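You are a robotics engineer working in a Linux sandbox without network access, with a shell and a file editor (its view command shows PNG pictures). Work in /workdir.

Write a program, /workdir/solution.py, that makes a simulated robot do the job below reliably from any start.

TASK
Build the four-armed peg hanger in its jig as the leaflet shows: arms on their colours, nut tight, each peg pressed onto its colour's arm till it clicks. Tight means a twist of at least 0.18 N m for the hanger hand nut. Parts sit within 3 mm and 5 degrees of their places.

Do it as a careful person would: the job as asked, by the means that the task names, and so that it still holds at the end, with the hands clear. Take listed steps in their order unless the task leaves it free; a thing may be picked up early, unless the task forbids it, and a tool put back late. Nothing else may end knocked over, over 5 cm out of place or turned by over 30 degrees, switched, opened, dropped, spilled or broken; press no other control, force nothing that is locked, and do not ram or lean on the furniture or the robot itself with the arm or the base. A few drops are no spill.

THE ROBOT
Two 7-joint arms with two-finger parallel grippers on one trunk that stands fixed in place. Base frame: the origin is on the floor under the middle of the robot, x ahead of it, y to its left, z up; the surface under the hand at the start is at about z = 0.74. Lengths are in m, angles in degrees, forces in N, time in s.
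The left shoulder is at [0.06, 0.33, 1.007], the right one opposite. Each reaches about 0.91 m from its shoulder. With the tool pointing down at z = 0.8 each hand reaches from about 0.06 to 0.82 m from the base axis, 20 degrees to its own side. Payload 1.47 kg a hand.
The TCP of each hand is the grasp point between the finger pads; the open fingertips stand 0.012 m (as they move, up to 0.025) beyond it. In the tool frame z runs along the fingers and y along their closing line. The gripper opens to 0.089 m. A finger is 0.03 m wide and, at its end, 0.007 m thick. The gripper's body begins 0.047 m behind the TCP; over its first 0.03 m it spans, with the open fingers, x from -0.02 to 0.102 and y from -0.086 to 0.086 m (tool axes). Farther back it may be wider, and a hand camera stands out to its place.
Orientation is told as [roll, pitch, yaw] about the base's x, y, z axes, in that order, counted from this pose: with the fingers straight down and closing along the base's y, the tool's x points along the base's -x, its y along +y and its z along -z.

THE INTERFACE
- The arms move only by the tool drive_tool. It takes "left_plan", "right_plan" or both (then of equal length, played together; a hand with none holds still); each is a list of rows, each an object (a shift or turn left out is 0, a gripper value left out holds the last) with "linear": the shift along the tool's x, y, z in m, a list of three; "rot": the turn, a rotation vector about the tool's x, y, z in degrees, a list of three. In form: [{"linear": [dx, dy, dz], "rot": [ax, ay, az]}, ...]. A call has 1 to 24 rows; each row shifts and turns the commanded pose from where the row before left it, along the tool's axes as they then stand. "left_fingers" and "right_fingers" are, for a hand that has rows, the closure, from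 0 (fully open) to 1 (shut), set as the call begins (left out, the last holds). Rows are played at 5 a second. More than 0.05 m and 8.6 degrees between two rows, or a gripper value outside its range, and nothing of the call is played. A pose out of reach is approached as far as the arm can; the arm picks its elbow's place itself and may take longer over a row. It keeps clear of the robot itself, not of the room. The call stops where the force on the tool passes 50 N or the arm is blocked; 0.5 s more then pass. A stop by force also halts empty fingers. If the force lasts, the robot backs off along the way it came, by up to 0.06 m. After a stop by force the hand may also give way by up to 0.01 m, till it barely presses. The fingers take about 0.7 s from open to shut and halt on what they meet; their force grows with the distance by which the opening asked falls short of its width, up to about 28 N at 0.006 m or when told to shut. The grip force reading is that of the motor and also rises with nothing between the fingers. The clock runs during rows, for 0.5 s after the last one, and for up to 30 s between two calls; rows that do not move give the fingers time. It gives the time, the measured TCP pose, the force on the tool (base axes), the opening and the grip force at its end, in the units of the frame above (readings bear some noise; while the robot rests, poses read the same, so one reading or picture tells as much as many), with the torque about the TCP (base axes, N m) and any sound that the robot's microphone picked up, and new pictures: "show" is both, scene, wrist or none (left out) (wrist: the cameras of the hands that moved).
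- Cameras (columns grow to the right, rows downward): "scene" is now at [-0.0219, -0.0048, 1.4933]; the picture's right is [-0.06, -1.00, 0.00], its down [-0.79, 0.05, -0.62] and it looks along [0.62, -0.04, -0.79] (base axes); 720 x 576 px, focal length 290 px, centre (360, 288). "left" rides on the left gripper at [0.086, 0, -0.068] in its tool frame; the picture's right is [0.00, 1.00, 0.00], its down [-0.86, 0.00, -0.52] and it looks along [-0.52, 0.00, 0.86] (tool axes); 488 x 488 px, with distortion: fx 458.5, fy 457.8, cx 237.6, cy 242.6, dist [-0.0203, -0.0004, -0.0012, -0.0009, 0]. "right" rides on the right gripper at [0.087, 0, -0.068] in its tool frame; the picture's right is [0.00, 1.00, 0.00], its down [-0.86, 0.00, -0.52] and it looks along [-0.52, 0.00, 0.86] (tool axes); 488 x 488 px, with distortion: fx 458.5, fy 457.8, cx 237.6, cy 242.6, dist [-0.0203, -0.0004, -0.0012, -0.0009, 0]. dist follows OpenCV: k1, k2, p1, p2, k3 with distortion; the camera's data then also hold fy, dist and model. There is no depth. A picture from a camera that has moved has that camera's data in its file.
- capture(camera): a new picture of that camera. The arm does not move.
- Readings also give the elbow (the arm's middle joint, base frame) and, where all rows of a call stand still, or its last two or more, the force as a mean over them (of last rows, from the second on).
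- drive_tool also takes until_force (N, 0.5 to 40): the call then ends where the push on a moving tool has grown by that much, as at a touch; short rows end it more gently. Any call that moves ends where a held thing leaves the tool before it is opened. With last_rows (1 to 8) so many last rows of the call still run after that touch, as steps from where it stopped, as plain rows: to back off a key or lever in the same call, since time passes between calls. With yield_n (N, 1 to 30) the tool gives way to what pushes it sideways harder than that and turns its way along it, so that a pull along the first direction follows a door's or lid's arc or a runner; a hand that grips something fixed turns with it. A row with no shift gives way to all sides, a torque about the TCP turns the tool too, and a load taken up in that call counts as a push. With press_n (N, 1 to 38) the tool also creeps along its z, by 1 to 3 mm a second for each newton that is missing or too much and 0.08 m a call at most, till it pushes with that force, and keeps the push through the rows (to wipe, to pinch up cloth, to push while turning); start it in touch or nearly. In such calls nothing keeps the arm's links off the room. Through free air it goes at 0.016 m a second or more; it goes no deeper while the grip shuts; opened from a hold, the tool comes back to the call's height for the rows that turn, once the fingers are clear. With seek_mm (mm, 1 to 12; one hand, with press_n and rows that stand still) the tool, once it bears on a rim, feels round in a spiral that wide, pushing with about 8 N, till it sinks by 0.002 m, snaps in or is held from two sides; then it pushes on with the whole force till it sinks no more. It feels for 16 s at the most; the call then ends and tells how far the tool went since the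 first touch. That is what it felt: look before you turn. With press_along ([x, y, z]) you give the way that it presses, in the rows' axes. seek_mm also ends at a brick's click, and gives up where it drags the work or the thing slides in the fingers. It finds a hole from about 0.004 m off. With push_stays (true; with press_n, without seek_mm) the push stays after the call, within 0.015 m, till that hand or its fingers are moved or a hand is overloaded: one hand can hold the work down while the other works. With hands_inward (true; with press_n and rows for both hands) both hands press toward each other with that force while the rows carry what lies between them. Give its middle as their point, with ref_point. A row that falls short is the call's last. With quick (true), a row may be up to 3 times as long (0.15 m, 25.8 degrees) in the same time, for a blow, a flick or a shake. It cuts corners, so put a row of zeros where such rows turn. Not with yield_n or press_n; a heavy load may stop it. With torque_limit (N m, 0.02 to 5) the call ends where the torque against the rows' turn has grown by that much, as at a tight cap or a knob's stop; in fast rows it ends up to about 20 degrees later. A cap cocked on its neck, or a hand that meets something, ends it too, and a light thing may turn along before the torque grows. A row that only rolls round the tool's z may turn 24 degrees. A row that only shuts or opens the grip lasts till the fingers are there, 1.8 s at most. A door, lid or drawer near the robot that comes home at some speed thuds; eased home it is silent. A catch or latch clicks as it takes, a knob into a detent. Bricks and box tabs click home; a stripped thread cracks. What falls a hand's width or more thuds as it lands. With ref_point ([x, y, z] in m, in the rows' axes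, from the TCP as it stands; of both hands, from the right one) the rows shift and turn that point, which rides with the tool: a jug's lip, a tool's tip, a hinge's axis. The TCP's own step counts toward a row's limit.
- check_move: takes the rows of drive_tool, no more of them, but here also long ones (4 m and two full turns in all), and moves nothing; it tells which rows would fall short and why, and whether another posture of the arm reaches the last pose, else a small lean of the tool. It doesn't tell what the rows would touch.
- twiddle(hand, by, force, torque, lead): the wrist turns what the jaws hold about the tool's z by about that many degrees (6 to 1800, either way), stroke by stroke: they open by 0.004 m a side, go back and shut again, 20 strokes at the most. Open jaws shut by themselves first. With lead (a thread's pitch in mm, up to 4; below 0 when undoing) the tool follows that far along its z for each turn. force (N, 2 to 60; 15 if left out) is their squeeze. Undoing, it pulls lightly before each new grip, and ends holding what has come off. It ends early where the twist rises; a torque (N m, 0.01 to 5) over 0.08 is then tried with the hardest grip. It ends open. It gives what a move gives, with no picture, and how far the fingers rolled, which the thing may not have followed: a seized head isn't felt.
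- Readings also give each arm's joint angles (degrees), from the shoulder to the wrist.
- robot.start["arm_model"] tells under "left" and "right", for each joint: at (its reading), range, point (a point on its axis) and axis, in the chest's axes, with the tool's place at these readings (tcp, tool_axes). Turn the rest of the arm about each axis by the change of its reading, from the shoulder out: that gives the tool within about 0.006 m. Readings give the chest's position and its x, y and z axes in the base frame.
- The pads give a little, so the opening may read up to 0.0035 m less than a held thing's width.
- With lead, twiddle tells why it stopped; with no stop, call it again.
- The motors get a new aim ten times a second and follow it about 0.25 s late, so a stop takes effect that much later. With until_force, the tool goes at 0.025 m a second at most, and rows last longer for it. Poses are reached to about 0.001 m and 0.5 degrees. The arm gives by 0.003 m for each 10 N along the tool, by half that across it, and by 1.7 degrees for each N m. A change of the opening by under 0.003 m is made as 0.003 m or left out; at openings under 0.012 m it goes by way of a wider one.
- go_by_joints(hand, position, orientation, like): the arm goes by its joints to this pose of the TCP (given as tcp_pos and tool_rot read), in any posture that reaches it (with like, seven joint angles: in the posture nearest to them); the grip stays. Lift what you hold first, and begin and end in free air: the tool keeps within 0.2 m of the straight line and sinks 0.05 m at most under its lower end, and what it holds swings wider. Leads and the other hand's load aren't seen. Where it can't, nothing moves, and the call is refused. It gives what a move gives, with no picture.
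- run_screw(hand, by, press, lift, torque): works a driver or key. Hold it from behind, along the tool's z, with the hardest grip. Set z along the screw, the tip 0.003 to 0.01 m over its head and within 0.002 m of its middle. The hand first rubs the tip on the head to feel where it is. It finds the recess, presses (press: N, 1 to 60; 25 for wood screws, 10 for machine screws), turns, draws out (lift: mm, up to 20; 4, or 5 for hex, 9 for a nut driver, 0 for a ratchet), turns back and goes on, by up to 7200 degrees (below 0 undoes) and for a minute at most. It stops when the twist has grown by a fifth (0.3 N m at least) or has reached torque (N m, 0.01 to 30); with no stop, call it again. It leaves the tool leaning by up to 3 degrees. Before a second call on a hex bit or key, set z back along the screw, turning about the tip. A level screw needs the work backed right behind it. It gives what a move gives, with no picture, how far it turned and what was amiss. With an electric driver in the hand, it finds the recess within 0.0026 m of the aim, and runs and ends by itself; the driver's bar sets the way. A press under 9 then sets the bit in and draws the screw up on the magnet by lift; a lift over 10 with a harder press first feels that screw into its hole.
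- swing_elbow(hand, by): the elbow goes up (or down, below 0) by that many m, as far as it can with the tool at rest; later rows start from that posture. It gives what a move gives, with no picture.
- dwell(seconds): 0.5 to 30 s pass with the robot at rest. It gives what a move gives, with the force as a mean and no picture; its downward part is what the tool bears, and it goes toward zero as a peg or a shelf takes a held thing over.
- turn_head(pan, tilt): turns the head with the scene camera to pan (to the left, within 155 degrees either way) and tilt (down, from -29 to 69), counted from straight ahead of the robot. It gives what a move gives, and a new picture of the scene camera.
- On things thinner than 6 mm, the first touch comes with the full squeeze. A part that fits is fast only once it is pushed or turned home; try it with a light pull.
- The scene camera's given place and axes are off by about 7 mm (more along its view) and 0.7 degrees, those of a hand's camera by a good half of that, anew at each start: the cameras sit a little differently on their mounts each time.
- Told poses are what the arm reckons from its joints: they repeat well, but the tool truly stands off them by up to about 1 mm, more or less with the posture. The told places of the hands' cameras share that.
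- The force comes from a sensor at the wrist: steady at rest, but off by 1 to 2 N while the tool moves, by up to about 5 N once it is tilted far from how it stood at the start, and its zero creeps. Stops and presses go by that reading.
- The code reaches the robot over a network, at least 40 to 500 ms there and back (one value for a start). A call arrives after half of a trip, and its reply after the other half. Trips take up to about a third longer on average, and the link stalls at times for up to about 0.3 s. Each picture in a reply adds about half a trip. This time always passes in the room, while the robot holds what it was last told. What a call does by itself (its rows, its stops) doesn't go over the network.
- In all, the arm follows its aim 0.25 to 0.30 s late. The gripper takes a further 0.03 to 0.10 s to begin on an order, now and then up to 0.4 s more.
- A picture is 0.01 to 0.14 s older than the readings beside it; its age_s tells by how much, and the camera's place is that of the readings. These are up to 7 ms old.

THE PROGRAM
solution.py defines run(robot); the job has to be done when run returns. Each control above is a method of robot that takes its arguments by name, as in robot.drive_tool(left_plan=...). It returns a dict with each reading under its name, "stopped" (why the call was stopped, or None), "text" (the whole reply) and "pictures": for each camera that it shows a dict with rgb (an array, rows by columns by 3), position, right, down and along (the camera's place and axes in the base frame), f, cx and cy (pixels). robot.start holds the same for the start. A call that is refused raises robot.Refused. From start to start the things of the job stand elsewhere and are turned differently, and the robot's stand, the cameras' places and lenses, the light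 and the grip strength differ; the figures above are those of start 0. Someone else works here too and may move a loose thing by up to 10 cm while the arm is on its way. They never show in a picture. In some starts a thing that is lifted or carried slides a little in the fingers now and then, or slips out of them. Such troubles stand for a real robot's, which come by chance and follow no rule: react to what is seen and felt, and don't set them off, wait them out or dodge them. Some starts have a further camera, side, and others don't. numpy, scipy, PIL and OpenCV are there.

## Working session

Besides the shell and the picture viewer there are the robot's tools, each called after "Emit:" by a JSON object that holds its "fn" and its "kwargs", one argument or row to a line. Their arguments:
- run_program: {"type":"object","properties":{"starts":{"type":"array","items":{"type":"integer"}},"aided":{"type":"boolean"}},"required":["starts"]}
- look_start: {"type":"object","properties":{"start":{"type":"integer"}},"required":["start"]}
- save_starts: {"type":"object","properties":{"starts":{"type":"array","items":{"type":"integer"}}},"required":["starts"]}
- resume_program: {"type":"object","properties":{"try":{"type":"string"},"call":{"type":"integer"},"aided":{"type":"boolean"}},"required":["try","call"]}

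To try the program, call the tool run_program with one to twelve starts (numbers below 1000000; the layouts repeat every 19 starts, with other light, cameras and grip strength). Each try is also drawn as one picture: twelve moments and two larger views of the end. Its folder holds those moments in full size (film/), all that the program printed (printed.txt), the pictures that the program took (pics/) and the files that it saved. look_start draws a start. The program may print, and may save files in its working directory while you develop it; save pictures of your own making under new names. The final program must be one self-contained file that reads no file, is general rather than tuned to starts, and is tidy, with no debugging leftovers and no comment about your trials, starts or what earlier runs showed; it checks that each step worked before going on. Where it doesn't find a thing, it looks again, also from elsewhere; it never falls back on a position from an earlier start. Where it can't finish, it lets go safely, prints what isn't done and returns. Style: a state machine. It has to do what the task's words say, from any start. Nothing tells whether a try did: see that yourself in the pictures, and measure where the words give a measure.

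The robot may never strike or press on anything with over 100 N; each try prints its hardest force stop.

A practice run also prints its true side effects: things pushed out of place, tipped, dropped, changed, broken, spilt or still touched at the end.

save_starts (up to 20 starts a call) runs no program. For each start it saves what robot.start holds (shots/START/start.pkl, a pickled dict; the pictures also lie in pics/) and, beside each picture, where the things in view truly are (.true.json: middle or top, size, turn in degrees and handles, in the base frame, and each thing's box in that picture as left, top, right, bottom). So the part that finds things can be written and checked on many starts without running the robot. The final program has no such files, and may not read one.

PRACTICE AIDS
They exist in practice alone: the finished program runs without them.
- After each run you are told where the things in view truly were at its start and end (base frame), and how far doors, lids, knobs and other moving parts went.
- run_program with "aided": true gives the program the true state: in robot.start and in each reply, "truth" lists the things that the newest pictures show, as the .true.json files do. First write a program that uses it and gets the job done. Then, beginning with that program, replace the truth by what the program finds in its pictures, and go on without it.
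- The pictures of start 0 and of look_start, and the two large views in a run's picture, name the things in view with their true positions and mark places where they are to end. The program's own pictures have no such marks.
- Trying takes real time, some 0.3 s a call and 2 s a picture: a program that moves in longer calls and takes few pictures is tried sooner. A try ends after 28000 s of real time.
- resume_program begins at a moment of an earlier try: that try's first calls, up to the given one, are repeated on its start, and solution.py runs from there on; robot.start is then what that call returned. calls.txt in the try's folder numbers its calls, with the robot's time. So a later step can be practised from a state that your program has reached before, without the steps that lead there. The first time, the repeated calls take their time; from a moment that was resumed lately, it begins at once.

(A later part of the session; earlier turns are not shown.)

```bash
cd /workdir; wc -l src/*.py dev/debug.py dev/exp_drop2.py; ls runs | tail -30; cat dev/debug.py; cat dev/exp_drop2.py
```

```text
   203 src/a_geom.py
   450 src/b_vision.py
   270 src/c_robot.py
   148 src/d_scene.py
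   157 src/e_world.py
   319 src/f_plan.py
   597 src/g_job.py
   105 dev/debug.py
    30 dev/exp_drop2.py
  2279 total
019_start75
020_start75
021_start75
022_start75
023_start76
023_start80
023_start81
023_start82
023_start83
023_start84
023_start86
023_start87
023_start88
023_start89
023_start90
023_start93
024_start83
025_start87
026_start100
026_start102
026_start103
026_start105
026_start107
026_start108
026_start109
026_start111
026_start113
026_start95
026_start97
026_start99


# ================= development wrapper (not part of the final program)
import pickle, time, traceback, os
np.set_printoptions(suppress=True, linewidth=250, precision=2)
LOG = open('log.txt', 'w'); PICS = []; CALLS = [0]; SNAPS = {}; JOB = [None]
def log(*a): print(*a, file=LOG, flush=True)
import warnings; warnings.simplefilter('ignore')
def six(p): return np.r_[p[:3, 3] / MM, Rotation.from_matrix(p[:3, :3]).as_euler('xyz', degrees=True)].round(2)
def mmdeg(s): return np.r_[s[:3] / MM, np.degrees(s[3:])].round(2)

class Spy:
    def __init__(self, robot): self._r = robot; self.start = robot.start; self.Refused = robot.Refused
    def __getattr__(self, name):
        def f(**k):
            r = getattr(self._r, name)(**k); CALLS[0] += 1
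            if name != 'capture':
                h = k.get('hand') or ('left' if 'left_plan' in k else 'right')
                extra = [l for l in r['text'].splitlines() if not l.startswith(('t:', 'left_', 'right_', 'chest', 'head', 'stops so far')) and 'joints allow' not in l]
                extra = [l.replace('the force on the tool changed by as much as was asked; the commanded pose now lies on the row\'s line, as far along as the tool got', 'TOUCH') for l in extra]
                if abs(r[h + '_elbow'][1]) > 0.46: extra.append(f'ELBOW {r[h + "_elbow"]}')
                o = ' '.join(f'{a[-7:]}={np.round(b, 2)}' for a, b in k.items() if 'plan' not in a and a != 'hand')
                log(f'    #{CALLS[0]} t{r["t"]} {h[0]} {name if name != "drive_tool" else len(k[h + "_plan"])}', o or '', r[h + '_tcp_pos'], r[h + '_tool_rot'] if np.linalg.norm(r[h + '_force']) > 3 else '', 'F', r[h + '_force'], 'T', r[h + '_wrist_torque'], 'w', r[h + '_grip_width'], r[h + '_grip_force'], ' | '.join(extra)[:600])
            return r
        return f

_look = Hand.look
def look(self):
    p = _look(self); p.index = len(PICS)
    PICS.append(dict(hand=self.name, opening=p.opening, told=p.told, told_tool=p.told_tool, focal=p.focal, centre=p.centre, distortion=p.distortion,
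                     raw=cv2.imencode('.png', p.raw)[1], tag=STATE[0], call=CALLS[0]))
    log(f'   pic {p.index} #{CALLS[0]} off', mmdeg(self.offset)[:3], 'J', self.reading('joint angles')); return p
Hand.look = look
MEASURES = []
_wm = World.measure
def wm(self, part, guess, doubt, pictures, blinds=(), **o):
    f = _wm(self, part, guess, doubt, pictures, blinds, **o); ax = o.get('axes', guess)
    log(f'   measure {part} pics {[p.index for p in pictures]} sup {f.support:.2f} n {f.count} pose', six(f.pose), 'step', mmdeg(step_between(ax, f.pose @ inverse(guess) @ ax)))
    MEASURES.append(dict(part=self.parts.index(part) if part in self.parts else -1, guess=guess, doubt=doubt, pics=[p.index for p in pictures], o=o, fit=tuple(f), poses=[q.pose for q in self.parts]))
    return f
World.measure = wm
_rec = recognise
def recognise(shape, colour, clump, pictures, others):
    f = _rec(shape, colour, clump, pictures, others)
    log(f'   recognise {colour} {shape.name} pics {[p.index for p in pictures]} clump {len(clump)} {(clump.mean(0) / MM).round()} sup {f.support:.2f} n {f.count} pose', six(f.pose)); return f

STATE = ['']
STOP = lambda job: False
_lg = Job.open_up
def lg(self, *a):
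    if self.seat is not None: log('  let go', self.part, mmdeg(step_between(self.seat, self.hand.pose @ inverse(self.grasp.pose))), self.hand.clicked)
    return _lg(self, *a)
Job.open_up = lg
HAND_KEYS = ('jig', 'mount', 'told_mount', 'offset', 'white_gain', 'aim', 'parked', 'shoulder', 'reply', 'clicked')
def snapshot(job, name):
    idx = lambda p: None if p is None else job.world.parts.index(p)
    rest = {k: v for k, v in job.__dict__.items() if k not in ('hands', 'world', 'part', 'hand', 'grasp', 'attempts', 'misses', 'hindrances', 'corrections', 'trouble', 'pictures', 'to_review', 'find_jig')}
    return pickle.dumps(dict(state=name, hands={h.name: {k: ({a: b for a, b in h.reply.items() if a not in ('pictures', 'truth')} if k == 'reply' else getattr(h, k)) for k in HAND_KEYS} for h in job.hands},
                parts=[{k: v for k, v in p.__dict__.items() if k != 'shape'} for p in job.world.parts], part=idx(job.part),
                hand=job.hand and job.hand.name, grasp=job.grasp and tuple(job.grasp), rest=rest))
def wrap(name):
    f = getattr(Job, name)
    def g(self, *a):
        STATE[0] = name; SNAPS[CALLS[0], name] = snapshot(self, name); t0 = time.process_time()
        log(f'STATE {name} #{CALLS[0]} {self.part}')
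        if name in ('press_home', 'tighten'): log('  short', mmdeg(step_between(self.seat, self.hand.pose @ inverse(self.grasp.pose))), 'seat', six(self.seat))
        if name == 'straighten' and self.hand.clicked: log('  let go', self.part, mmdeg(step_between(self.seat, self.held)), 'True+')
        if name == 'review': log('  OFF', [round(off_line(a) / MM, 1) for a in self.world.arms.values()])
        if name == 'next_step' and STOP(self): return self.withdraw
        try: r = f(self, *a)
        except Trouble as t: log('TROUBLE', type(t).__name__, t); raise
        except Exception: log('TROUBLE', traceback.format_exc()); raise
        if name == 'survey':
            for h in self.hands: log('  CAL', h.name, six(h.jig), mmdeg(step_between(np.eye(4), h.mount)), (h.told_mount[:3, 3] / MM).round(2), h.white_gain)
            log('  missing', [str(p) for p in self.world.parts if p.pose is None], 'leaflet', (self.world.leaflet[[0, -1]] / MM).round().tolist())
        if r == self.shove: log('  way', (self.way / MM).round(), 'tool', six(self.part.pose @ self.grasp.pose), 'tilt', round(180 - lean(self.part.pose @ self.grasp.pose)), self.grasp.approach)
        if name in ('plan', 'pick', 'deliver'): log('  grasp', self.hand.name, six(self.grasp.pose), 'askew', self.grasp.askew, 'w', round(self.grasp.width, 4), round(self.grasp.opening, 4), 'cpu', round(time.process_time() - t0, 1))
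        return r
    g.__name__ = name
    setattr(Job, name, g)
for n in 'find_jig survey next_step examine search plan pick deliver set_down insert verify tighten review recover withdraw give_up press_home take_stock straighten realign shove'.split():
    if hasattr(Job, n): wrap(n)

def restore(robot, path, call, name):
    d = pickle.load(open(path, 'rb')); s = pickle.loads(d['snaps'][call, name])
    job = Job.__new__(Job); job.hands = []; job.world = World(); job.world.leaflet = d['leaflet']
    for n in ('right', 'left'):
        h = Hand.__new__(Hand); h.robot, h.name, h.side, h.clicked = robot, n, 1 if n == 'left' else -1, False; h.__dict__.update(s['hands'][n]); job.hands.append(h)
    for p, v in zip(job.world.parts, s['parts']): p.__dict__.update(v)
    job.part = None if s['part'] is None else job.world.parts[s['part']]
    job.hand = next((h for h in job.hands if h.name == s['hand']), None); g = s['grasp']; job.grasp = g and (Grasp(g[0], g[2], g[3], False) if np.ndim(g[1]) else Grasp(*g))
    job.attempts = Counter(); job.misses = Counter(); job.hindrances = Counter(); job.corrections = Counter(); job.trouble = None; job.calibrated = True; job.seat = None; job.__dict__.update({k: v for k, v in s['rest'].items() if k != 'seats'}); CALLS[0] = call
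    return job

def run(robot):
    spy = Spy(robot)
    job = restore(spy, *RESUME) if RESUME else Job(spy)
    try:
        if 'experiment' in globals(): experiment(job)
        else:
            if RESUME: job.find_jig = getattr(job, RESUME[2])
            job.run()
    except Exception: log(traceback.format_exc()); print(traceback.format_exc()[-600:])
    finally:
        pickle.dump(dict(hands={h.name: {k: getattr(h, k) for k in HAND_KEYS[:5] + ('shoulder',)} for h in job.hands}, pics=PICS, snaps=SNAPS, measures=MEASURES, leaflet=job.world.leaflet.astype(np.float32)), open('dump.pkl', 'wb'))

DROP = dict(todo=None)
_deliver = Job.deliver
def deliver(self):
    part, hand = self.part, self.hand
    if DROP['todo'] is None:
        rng = np.random.default_rng(int(abs(self.hands[0].jig[0, 3]) * 1e7))
        picks = [int(rng.integers(4)), int(rng.integers(4, 6))] + [int(i) for i in rng.choice(np.arange(6, 15), 2, replace=False)]
        DROP['todo'] = {i: rng.uniform(0.3, 1.0) for i in picks}; log('DROPS', DROP['todo'])
    index = self.world.parts.index(part)
    if index in DROP['todo']:
        cost, seat = best_seat(hand, part, self.grasp, self.seats, self.world.relief())
        if seat is not None:
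            share = DROP['todo'].pop(index)
            for other in self.hands:
                if other is not hand and not other.parked: self.park(other)
            way = route(hand, seat @ shift(0, ASIDE * (part.shape is PEG), part.shape.entry + 8 * MM) @ self.grasp.pose, hand.opening, self.world.relief(), apply(inverse(self.grasp.pose), part.shape.cloud))
            hand.move(way[:max(1, round(share * len(way)))])
            log('FORCED DROP', part, six(self.held)); print('forced drop', part); hand.grip(hand.opening + 6 * MM); hand.drive([backed(hand.aimed, 30 * MM)], rest=1); hand.grip(0)
            raise Dropped('forced')
    return _deliver(self)
deliver.__name__ = 'deliver'; Job.deliver = deliver

_give_up = Job.give_up
def give_up(self):
    part = self.part
    if part is not None and part.shape is PEG and not self.holding and part.pose is not None and part.seat is None:
        log('SKIP', part); print('skipped', part); part.seat = part.pose; return self.next_step
    return _give_up(self)
give_up.__name__ = 'give_up'; Job.give_up = give_up
```

```bash
cd /workdir; cat src/g_job.py
```

```text
# ---------------------------------------------------------------- the job

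OVERVIEW = [(0.08, 0.03), (0.08, 0.27), (-0.12, 0.31)]      # spots to look at, on a hand's own side
OUTSKIRTS = [(-0.16, 0.0), (0.22, 0.1), (0.2, 0.42), (-0.05, 0.48)]
NEAR, FAR = 0.19, 0.44      # distances to look from
PROBES = np.array([(0, 0), (0, 0), (1.5, 0), (-1.5, 0), (0, 0), (0, 1.3), (0, -1.3), (2.8, 0), (-2.8, 0)]) * MM    # aims after misses
NUT_TORQUE, NUT_PITCH = 0.27, 1.5
ASIDE = 24 * MM
STRAIGHT = 2 * MM       # how far an arm's outer stud may lie off its line
EMPTY = 6 * MM      # shut fingers hold nothing under this opening
ATTEMPTS = 20


class Job:
    """The state machine. Each state is a method that returns the next state, or None at the end."""

    def __init__(self, robot):
        self.hands = [Hand(robot, name) for name in ('right', 'left')]
        self.world = World()
        self.calibrated = False
        self.part = None        # the part being worked on
        self.places = None      # the poses in which it may sit, on its landmark
        self.seat = None        # the one chosen
        self.hand = None        # the hand and the grasp for it
        self.grasp = None
        self.way = None         # along which it is to be pushed
        self.holding = False
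        self.unloaded = None    # the force reading before the part touched its seat
        self.trouble = None
        self.attempts = Counter()
        self.hindrances = Counter()     # how often the fingers met something on their way to a part
        self.misses = Counter()         # how often a part did not go onto its seat
        self.corrections = Counter()    # how often an arm was taken to be straightened

    @property
    def seats(self):
        return self.world.landmark(self.part).pose @ self.places

    @property
    def held(self):
        """The pose of the part in the hand."""
        return self.hand.pose @ inverse(self.grasp.pose)

    def run(self):
        state = self.find_jig
        while state:
            try:
                state = state()
            except TROUBLES as trouble:
                print(f'{self.part or "jig"}: {trouble}')
                self.trouble = trouble
                self.attempts[self.part] += 1
                state = self.recover if self.attempts[self.part] < ATTEMPTS else self.give_up

    # ------------------------------------------------------------ moving and looking

    def travel(self, hand, goal, opening=None, relief=None):
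        """Take a hand to a pose in free air, with the other one out of the way."""
        for other in self.hands:
            if other is not hand and not other.parked:
                self.park(other, relief=relief)
        self.go(hand, goal, opening, relief)

    def go(self, hand, goal, opening=None, relief=None):
        carrying = self.holding and hand is self.hand
        load = apply(inverse(self.grasp.pose), self.part.shape.cloud) if carrying else None
        relief = relief or self.world.relief()
        hand.parked = False
        if hand.winding > (STUCK if carrying else WOUND):
            high = parking(hand, 0.28)
            hand.drive(route(hand, frame(high[:3, 3], hand.aimed[:3, :3]), hand.opening, relief, load))
            if gap(hand.pose, high)[0] < 60 * MM:
                hand.unwind(high)
        narrower = opening is not None and opening < hand.opening
        way = route(hand, goal, opening if narrower else hand.opening, relief, load)
        for stretch in np.array_split(way, len(way) // 16 + 1):
            hand.move(stretch, rest=1, opening=opening if narrower else None)
            hand.lift_elbow()
        if opening is not None and opening > hand.opening + 2 * MM:
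            hand.grip(opening)

    def park(self, hand, aside=0.42, relief=None):
        self.go(hand, parking(hand, aside), relief=relief)
        hand.parked = True

    def views(self, hand, points, distance, count):
        """Pictures of points from several sides."""
        pictures = []
        for pose in viewpoints(hand, np.reshape(points, (-1, 3)), distance, count, self.world.undercut(self.part)):
            self.travel(hand, pose, None if self.holding else FULL_OPENING)
            pictures.append(hand.look())
        return pictures

    def overview(self, hand):
        return [picture for x, y in OVERVIEW for picture in self.views(hand, (x, hand.side * y, BOARD_Z), FAR, 2)]

    def close_views(self, points, count=3):
        middle = points.mean(0)
        some = points[np.linspace(0, len(points) - 1, 12).astype(int)]
        return self.views(self.nearest_hand(middle), some - some.mean(0) + middle, NEAR, count)

    def nearest_hand(self, point):
        return min(self.hands, key=lambda hand: np.linalg.norm(apply(hand.jig, point[None])[0] - hand.shoulder)
                   + 0.06 * hand.parked)

    def inspect(self, part, points):
        """Look closely at what seems to be a part. Tells whether it is one; if so, its pose is taken."""
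        pictures = self.close_views(points)
        clumps_seen = self.world.traces(part, pictures, points.mean(0)) if pictures else []
        part.inspected = any(self.world.identify(part, clump, pictures) for clump in clumps_seen[:2])
        return part.inspected

    # ------------------------------------------------------------ states: getting to know the place

    def find_jig(self):
        """Find the hub from high up."""
        anything = Relief([box((-400, 600), (-700, 700), (0, 70))])
        hand, other = self.hands
        hand.jig = other.jig = shift(0.55, 0, HUB_ABOVE_FLOOR)
        self.park(other, 0.34, anything)
        for y, x in itertools.product((-0.04, 0.08, -0.2), (-0.14, -0.24, -0.05)):
            self.go(hand, shift(x, y, 0.26) @ DOWN, relief=anything)
            found = find_hub(hand.look(), 0)
            if found:
                hub = hand.jig @ found[1]
                hand.jig = other.jig = shift(*hub[:2, 3], HUB_ABOVE_FLOOR) @ turn('z', heading(hub))
                return self.survey
        raise Trouble('the hub is not to be seen')

    def survey(self):
        """Calibrate each hand on the jig, and look over the table with it."""
        world, overview = self.world, []
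        for hand in self.hands:
            close = self.views(hand, (0, 0, 0), NEAR, 4)
            self.feel_level(hand)
            far = self.overview(hand)
            hand.learn_mount(close + far)
            hand.white_gain = white_gain(close)
            for picture in close + far:
                picture.develop()
            if not calibrate(hand, close + far):
                raise Trouble(f'the {hand.name} camera does not agree with the jig')
            overview += far
        self.calibrated = True
        leaflet = find_leaflet(overview)
        world.leaflet = world.leaflet if leaflet is None else leaflet
        world.take_stock(overview)
        return self.next_step

    def feel_level(self, hand):
        """Touch a post's top with the fingertips, which fixes the jig's height."""
        opening = 6 * MM
        post = turn('z', hand.side * 135) @ shift(0.15, 0, fingertip(opening)) @ DOWN
        self.travel(hand, raised(post, 25 * MM), opening)
        hand.look()
        for depth, back in ((45 * MM, 4 * MM), (33 * MM, 25 * MM)):
            if not hand.touch(raised(hand.aimed, -depth), 2):
                raise Trouble('the post is not there')
            hand.jig = raised(hand.jig, hand.pose[2, 3] - fingertip(hand.opening))
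            hand.move([raised(post, back)])

    def take_stock(self):
        """Look over the whole table again, as things may have been moved."""
        self.world.take_stock([picture for hand in self.hands for picture in self.overview(hand)])
        return self.next_step

    # ------------------------------------------------------------ states: choosing and finding a part

    def next_step(self):
        """Choose the next part and its seats, in the leaflet's order."""
        world = self.world
        loose = [part for part in world.parts if part.seat is None]
        if not loose:
            return self.realign
        first = loose[0]
        alike = [part for part in loose if part.shape is first.shape and (part.shape is ARM or part.colour == first.colour)]
        missing = [part for part in alike if part.pose is None]
        if missing:
            self.part = missing[0]
            return self.search
        if first.shape is ARM:
            self.part = self.choose_arm(alike)
            seats = arm_seat(self.part.colour)[None]
        elif first.shape is PEG:
            self.part, seats = self.choose_peg(alike)
        else:
            self.part = first
            height = ARM_TOP if first is world.plate else PLATE_TOP
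            seats = np.array([shift(z=height) @ turn('z', yaw) for yaw in range(0, 360, 30)])
        self.places = inverse(world.landmark(self.part).pose) @ seats
        return self.plan if self.part.inspected else self.examine

    def choose_arm(self, arms):
        """The arm that lies nearest to the seats of the others, so that none of them comes to lie over it."""
        def clearance(arm):
            lines = [apply(arm_seat(other.colour), ARM.cloud[::9]) for other in arms if other is not arm]
            return min((np.linalg.norm(line[:, :2] - arm.pose[:2, 3], axis=1).min() for line in lines), default=0)
        return min(arms, key=lambda arm: clearance(arm) + (lean(arm.pose) > 60))

    def choose_peg(self, pegs):
        """The peg for the next free stud, out of the easiest way to share the studs among the pegs.

        The studs are taken from the hub outward, unless the hand has to lean far over the inner ones to reach the last.
        """
        arm = self.world.arms[pegs[0].colour]
        seats = [np.array([arm.pose @ shift(x * MM, 0, ARM_TOP) @ turn('z', yaw) for yaw in (0, 180)]) for x in STUDS]
        steep = np.array([grasp.pose for grasp in GRASPS[PEG] if lean(grasp.pose) > 155])
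        if min(hand.strain(seats[-1][:, None] @ steep).min() for hand in self.hands) > 1:
            seats.reverse()
        seats = [seat for seat in seats if all(gap(seat[0], peg.pose)[0] > 15 * MM for peg in self.world.pegs_on(arm))]
        costs = []
        for peg in pegs:
            relief = self.world.relief(peg)
            options = pick_options(self.hands, peg, relief)
            costs.append([getattr(direct_option(peg, options, seat, relief), 'cost', 30 if options else 60) for seat in seats])
        order = min(itertools.permutations(range(len(pegs))),
                    key=lambda order: sum(costs[peg][stud] * 0.99 ** stud for stud, peg in enumerate(order)))
        return pegs[order[0]], seats[0]

    def examine(self):
        """Measure the part from close by."""
        part = self.part
        if self.inspect(part, apply(part.pose, part.shape.cloud)):
            return self.plan
        raise Lost('it is not where it was')

    def search(self):
        """Look for a part: around where it was last, then all over the table."""
        part, world, pictures, tried = self.part, self.world, [], []
        spots = [(x, hand.side * y) for spots in (OVERVIEW, OUTSKIRTS) for hand in self.hands for x, y in spots]
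        spots.sort(key=lambda spot: np.linalg.norm(spot - part.last_seen[:2]))
        for spot in [part.last_seen[:2]] + spots:
            target = np.r_[spot, BOARD_Z]
            pictures += self.views(self.nearest_hand(target), target, FAR, 3)
            world.read_rack(pictures)
            if part.pose is not None:
                return self.next_step
            for clump in world.traces(part, pictures)[:3]:
                if all(np.linalg.norm(clump.mean(0) - place) > 20 * MM for place in tried):
                    tried.append(clump.mean(0))
                    if self.inspect(part, clump):
                        return self.next_step
        self.attempts[part] += ATTEMPTS // 2
        raise Trouble('it is not to be found')

    # ------------------------------------------------------------ states: moving a part

    def plan(self):
        """Choose the hand and the grasp: straight to the seat if possible, else by way of the board."""
        part, relief = self.part, self.world.relief(self.part)
        options = pick_options(self.hands, part, relief)
        hindered = self.hindrances[part] > 1
        cramped = not options or self.attempts[part] < ATTEMPTS // 2 and (options[0].cost > DARING or hindered)
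        if cramped and all(gap(part.pose, pin)[0] > 3 * MM for pin in RACK):
            shove = best_shove(self.hands, part, self.world.undercut(part), 0 if hindered else choice(options))
            if shove:
                self.hand, self.grasp, self.way = shove
                return self.shove
        best = direct_option(part, options, self.seats, relief)
        if options and (best is None or best.cost > options[0].cost + 12):
            stops = stopovers(self.hands, part, self.seats, relief)
            ways = [option._replace(cost=option.cost + 6 + best_stopover(option.hand, option.grasp, *stops, relief)[0])
                    for option in options[:60]]
            best = min(ways + [best] * bool(best), key=lambda option: option.cost)
        if best is None or best.cost == np.inf:
            raise Lost('no grasp reaches it')
        _, self.hand, self.grasp = best
        return self.pick

    def shove(self):
        """Push the part a little way over the table, toward where it can be gripped."""
        part, hand = self.part, self.hand
        self.sight_part()
        self.reach()
        start = hand.pose
        hand.touch(frame(self.way + PUSH_GAP * unit(self.way)) @ hand.aimed, 4, 2 * MM)
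        part.pose, part.inspected = frame((hand.pose - start)[:3, 3]) @ part.pose, False
        hand.move([backed(hand.aimed, self.grasp.approach)], rest=1)
        self.hindrances[part] = 0
        return self.once_more()

    def once_more(self):
        self.attempts[self.part] += 1
        return self.examine if self.attempts[self.part] < ATTEMPTS else self.give_up

    def pick(self):
        """Grip the part and lift it."""
        part, hand, grasp = self.part, self.hand, self.grasp
        if not self.sight_part():
            raise Lost('it is not where it was')
        self.reach()
        self.close()
        error = step_between(part.pose @ grasp.pose, hand.pose) * (1, 0, 1, 0, 1, 0)
        grasp = grasp._replace(pose=grasp.pose @ nudge(error))
        self.grasp = rolled(grasp, hand.opening) if grasp.askew else grasp
        self.holding = True
        part.forget()
        if hand.touch(raised(hand.aimed, 14 * MM), 12, 5 * MM):
            self.let_go()
            raise Lost('it is caught')
        hand.move([raised(hand.aimed, 20 * MM)], rest=1)
        self.check_hold(hand.look())
        return self.deliver

    def sight_part(self):
        """Go to just above the part and measure its place from there. Tells whether it was seen."""
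        part, hand, grasp = self.part, self.hand, self.grasp
        self.travel(hand, backed(part.pose @ grasp.pose, grasp.approach), grasp.opening)
        fit = self.world.measure(part, part.pose, part.doubt, [hand.look()])
        if fit.support < 0.5 or fit.count < 20 or gap(fit.pose, part.pose)[0] > 5 * MM:
            return False
        part.pose = fit.pose
        return True

    def reach(self):
        """Go the last stretch to the part."""
        hand, goal = self.hand, self.part.pose @ self.grasp.pose
        hand.move([backed(goal, 22 * MM)], rest=1)
        hand.settle(backed(goal, 22 * MM), 0.6 * MM)
        if not hand.touch(goal, 5):
            hand.settle(goal, 0.5 * MM)
        elif gap(hand.pose, goal)[0] > (2.5 + 1.5 * min(2, self.hindrances[self.part])) * MM:
            self.hindrances[self.part] += 1
            hand.move([backed(goal, self.grasp.approach)])
            raise Lost('the fingers met something on the way to it')

    def close(self):
        """Shut the fingers, and see by their opening that they hold the part."""
        hand, grasp = self.hand, self.grasp
        hand.grip(0)
        if not (8 * MM if grasp.askew else grasp.width - 3.5 * MM) < hand.opening < grasp.width + 2.5 * MM:
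            self.part.failed_grasps.append(grasp)
            hand.grip(grasp.opening)
            raise Lost('the fingers did not close on it')

    def check_hold(self, picture):
        """See how the part sits between the fingers. Tells how far it has moved there."""
        part, hand = self.part, self.hand
        if hand.opening < EMPTY:
            raise Dropped('the fingers are empty')
        guess, roll = picture.tool @ inverse(self.grasp.pose), 10 if self.grasp.askew else 0.4
        pads = picture.tool @ shift(z=fingertip(hand.opening) - 8 * MM)
        sideways = 1.5 + 4 * abs(picture.tool[2, 0]) if part.shape is PEG else 4
        steady = self.world.measure(part, guess, spread((0.3, 1, 0.3), (roll, 0.4, 0.5)), [picture], axes=pads)
        slid = self.world.measure(part, guess, spread((sideways, 1, 5), (roll, 8, 0.5)), [picture], axes=pads,
                                  reaches=(24, 14, 8, 4, 2))
        unsure = part.shape is PEG and gap(guess, slid.pose)[0] < 2.2 * MM
        fit = slid if slid.support > steady.support + 0.12 and not unsure else steady
        if fit.support < 0.45:
            return 0.0
        self.grasp = self.grasp._replace(pose=inverse(fit.pose) @ picture.tool)
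        return gap(guess, fit.pose)[0]

    def deliver(self):
        """Carry the part to just over its seat, if the grasp allows, and see part and seat in one picture.

        A peg is held a little aside for that, as it does not stand out against its arm.
        """
        part, hand, world = self.part, self.hand, self.world
        for _ in range(4):
            cost, seat = best_seat(hand, part, self.grasp, self.seats, world.relief())
            if cost == np.inf:
                break
            overs = [seat @ shift(0, side * ASIDE * (part.shape is PEG), part.shape.entry + 8 * MM) @ self.grasp.pose
                     for side in (1, -1)]
            self.travel(hand, max(overs, key=lambda pose: hand.posture(pose).spare))
            picture = hand.look()
            if self.check_hold(picture) < 1.5 * MM:
                self.seat = self.sight_seat(seat, picture)
                return self.insert
        return self.set_down

    def sight_seat(self, seat, picture):
        """A seat where a picture shows it, going by the thing that the held part is to be put on."""
        part, world = self.part, self.world
        mark, held = world.landmark(part), picture.tool @ inverse(self.grasp.pose)
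        place, blinds = inverse(mark.pose) @ seat, [(part.colour, apply(held, block)) for block in part.shape.blocks]
        if part.shape is PEG:
            if not world.follow(mark, [picture], blinds) and not self.misses[part]:
                raise self.miss('its arm is not where it was')
            return mark.pose @ place
        fit = world.measure(mark, mark.pose, spread((2, 2, 0.1), (0.1, 0.1, 2)), [picture], blinds, reaches=(10, 5, 2))
        return fit.pose @ place if fit.support > 0.7 and fit.count > 25 else seat

    def set_down(self):
        """Lay the part on a free spot of the board, to take it anew."""
        self.lay_aside()
        return self.once_more()

    def lay_aside(self):
        part, hand, relief = self.part, self.hand, self.world.relief()
        cost, pose = best_stopover(hand, self.grasp, *stopovers(self.hands, part, self.seats, relief), relief)
        if cost == np.inf:
            raise Trouble('there is no place to lay it down')
        self.travel(hand, raised(pose, 20 * MM) @ self.grasp.pose)
        self.check_hold(hand.look())
        hand.move([raised(pose, 8 * MM) @ self.grasp.pose])
        if hand.touch(raised(hand.aimed, -15 * MM), 2, 2 * MM) and lean(pose) > 10:
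            hand.move([raised(hand.aimed, 2 * MM)])
        self.leave()
        start, opening = hand.aimed, hand.opening
        for step in range(1, SLIP_STEPS + 1):
            hand.drive([slipped(start, step)], rest=1, opening=opening + step * SLIP_OPENING)
        self.draw_back()

    def leave(self):
        """Note that the held part stays where it is."""
        part = self.part
        part.pose, part.doubt, part.inspected = self.held, spread(1.5, 3), False
        self.holding = False

    def let_go(self):
        self.leave()
        self.open_up(RELEASE_OPENING)

    def open_up(self, extra):
        self.hand.grip(self.hand.opening + extra)
        self.draw_back()

    def draw_back(self):
        hand = self.hand
        hand.move([backed(hand.aimed, 14 * MM)], row_shift=7 * MM)
        hand.move([backed(hand.aimed, APPROACH - 14 * MM)], rest=1)

    # ------------------------------------------------------------ states: fitting a part

    def height(self):
        """How far the held part is over its seat."""
        return self.held[2, 3] - self.seat[2, 3]

    def miss(self, what):
        self.misses[self.part] += 1
        return Trouble(what)

    def insert(self):
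        """Lower the part onto its pins, bolt or stud."""
        part, hand = self.part, self.hand
        probe = shift(*PROBES[self.misses[part] % len(PROBES)], part.shape.entry + 2 * MM)
        over = self.seat @ probe @ self.grasp.pose
        hand.move([over], rest=1)
        hand.settle(over, 0.3 * MM)
        hand.clicked, self.unloaded = False, hand.force
        hand.touch(raised(hand.aimed, -part.shape.entry - 8 * MM), 4, 2.5 * MM)
        if part.shape is PEG:
            return self.press_home
        if part.shape is NUT:
            return self.tighten
        if self.height() > 2 * MM:
            raise self.miss('it does not go down')
        self.let_go()
        return self.verify

    def press_home(self):
        """Press the peg until it clicks. One that does not click but holds against a light pull is looked at."""
        part, hand = self.part, self.hand
        if self.height() > 1.5 * MM:
            hand.press(self.held, self.height() + 3 * MM, 18 if self.misses[part] < 4 else 30, self.unloaded)
        if hand.clicked:
            self.holding, part.pose, part.seat = False, self.seat, self.seat
            if np.linalg.norm(self.seat[:2, 3]) > ARM_RADIUS + np.mean(STUDS[1:]) * MM:
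                return self.straighten
            self.open_up(RELEASE_OPENING)
            return self.next_step
        if hand.touch(raised(hand.aimed, 12 * MM), 8):
            self.let_go()
            return self.verify
        raise self.miss('it does not click')

    def straighten(self):
        """Lead an arm by its outer peg to both ends of the play that the hub has in the jig, and back to the middle.

        An arm that is askew on the hub slips into line at one of the ends.
        """
        hand, start = self.hand, self.hand.pose
        x, y = (turn('z', -SEATS[self.part.colour]) @ self.held)[:2, 3]
        for angle in (HUB_PLAY, -HUB_PLAY, 0):
            goal = turn('z', angle - np.degrees(np.arctan2(y, x))) @ start
            if not hand.touch(goal, 5, 1.5 * MM):
                hand.settle(goal)
        self.open_up(SPARE_OPENING)
        return self.next_step

    def tighten(self):
        """Run the nut down until it takes the torque."""
        part, hand = self.part, self.hand
        hand.drive([raised(hand.aimed, -2.5 * MM)])
        self.holding, part.pose, part.doubt = False, self.seat, spread(1.5, 3)
        for _ in range(4):
            hand.call('twiddle', hand=hand.name, by=1800, force=15, torque=NUT_TORQUE, lead=NUT_PITCH)
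            tight = 'rose to the torque' in hand.reply['text']
            if tight:
                break
        hand.move([backed(hand.aimed)], rest=1)
        if not tight:
            raise Lost('it does not get tight')
        return self.verify

    def verify(self):
        """See that the part sits as it should."""
        part = self.part
        pictures = [self.hand.look()]
        for _ in range(2):
            fit = self.world.measure(part, self.seat, spread((2, 2, 0.5), (0.3, 0.3, 3)), pictures)
            distance, angle = gap(self.seat, fit.pose)
            if fit.support > 0.7 and fit.count > 25 and distance < 2.5 * MM and (angle < 1.5 or part.shape is not ARM):
                part.seat = self.seat
                part.pose = level(fit.pose, self.seat[2, 3])
                return self.next_step
            pictures = self.close_views(apply(self.seat, part.shape.cloud))
        raise Lost('it does not sit right')

    def realign(self):
        """Measure anew where the jig stands and how the arms lie on it, as both give to a push."""
        world = self.world
        pictures = self.views(self.hand, (0, 0, 0), FAR, 3)
        fit = world.measure(world.posts, np.eye(4), spread((8, 8, 0.3), (0.1, 0.1, 2)), pictures, reaches=(14, 8, 4, 2))
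        if fit.support > 0.5 and fit.count > 120:
            for hand in self.hands:
                hand.jig = hand.jig @ level(fit.pose, 0)
            for picture in pictures:
                picture.develop()
        for arm in world.arms.values():
            if arm.seat is not None:
                world.follow(arm, pictures)
        return self.deliver if self.holding else self.review

    def review(self):
        """See that the arms lie on their lines; if they do not, take the worst one by an outer peg."""
        askew = [arm for arm in self.world.arms.values() if off_line(arm) > STRAIGHT and self.corrections[arm] < 3]
        if not askew:
            return self.withdraw
        arm = max(askew, key=off_line)
        self.corrections[arm] += 1
        for peg in self.world.pegs_on(arm)[:0:-1]:
            for option in pick_options(self.hands, peg, self.world.relief(peg)):
                if is_square(option.grasp) and option.cost < DARING:
                    self.part, self.hand, self.grasp = peg, option.hand, option.grasp
                    self.travel(self.hand, backed(peg.pose @ self.grasp.pose), self.grasp.opening)
                    self.reach()
                    self.close()
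                    return self.straighten
        return self.review

    # ------------------------------------------------------------ states: trouble, and the end

    def recover(self):
        """Back away, drop what is no longer known, and go on from there."""
        part, trouble, self.trouble = self.part, self.trouble, None
        if self.holding and (isinstance(trouble, Dropped) or self.hand.opening < EMPTY):
            self.holding = False
            part.last_seen = self.held[:3, 3]
        elif isinstance(trouble, Lost) and part.seat is None:
            if not part.inspected:
                part.forget()
            part.inspected = False
        for hand in self.hands:
            if not self.holding and hand.reading('grip_force') > 10:
                hand.grip(hand.opening + RELEASE_OPENING)
            if hand.pose[2, 3] < 0.12:
                hand.drive([raised(hand.aimed, 25 * MM) if self.holding else backed(hand.aimed, 30 * MM)], row_shift=10 * MM)
        if not self.calibrated:
            return self.find_jig
        if self.holding:
            return {1: self.realign, 4: self.set_down}.get(self.misses[part], self.deliver)
        return self.take_stock if self.attempts[part] % 4 == 0 else self.next_step

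    def give_up(self):
        """Put down what is held: on a free spot, or else on whatever is under it."""
        for put_down in (self.lay_aside, self.lower):
            try:
                if self.holding:
                    put_down()
            except TROUBLES as trouble:
                print(f'{self.part}: {trouble}')
        return self.withdraw

    def lower(self):
        self.hand.touch(raised(self.hand.aimed, TABLE_Z - self.hand.aimed[2, 3]), 3, 10 * MM)
        self.let_go()

    def withdraw(self):
        """Take the hands clear and tell what is not done."""
        for hand in self.hands:
            try:
                if not hand.parked:
                    self.park(hand)
            except TROUBLES as trouble:
                print(trouble)
        undone = [str(part) for part in self.world.parts if part.seat is None]
        print('Not fitted: ' + ', '.join(undone) if undone else 'The hanger is built.')
        return None


def run(robot):
    Job(robot).run()
```

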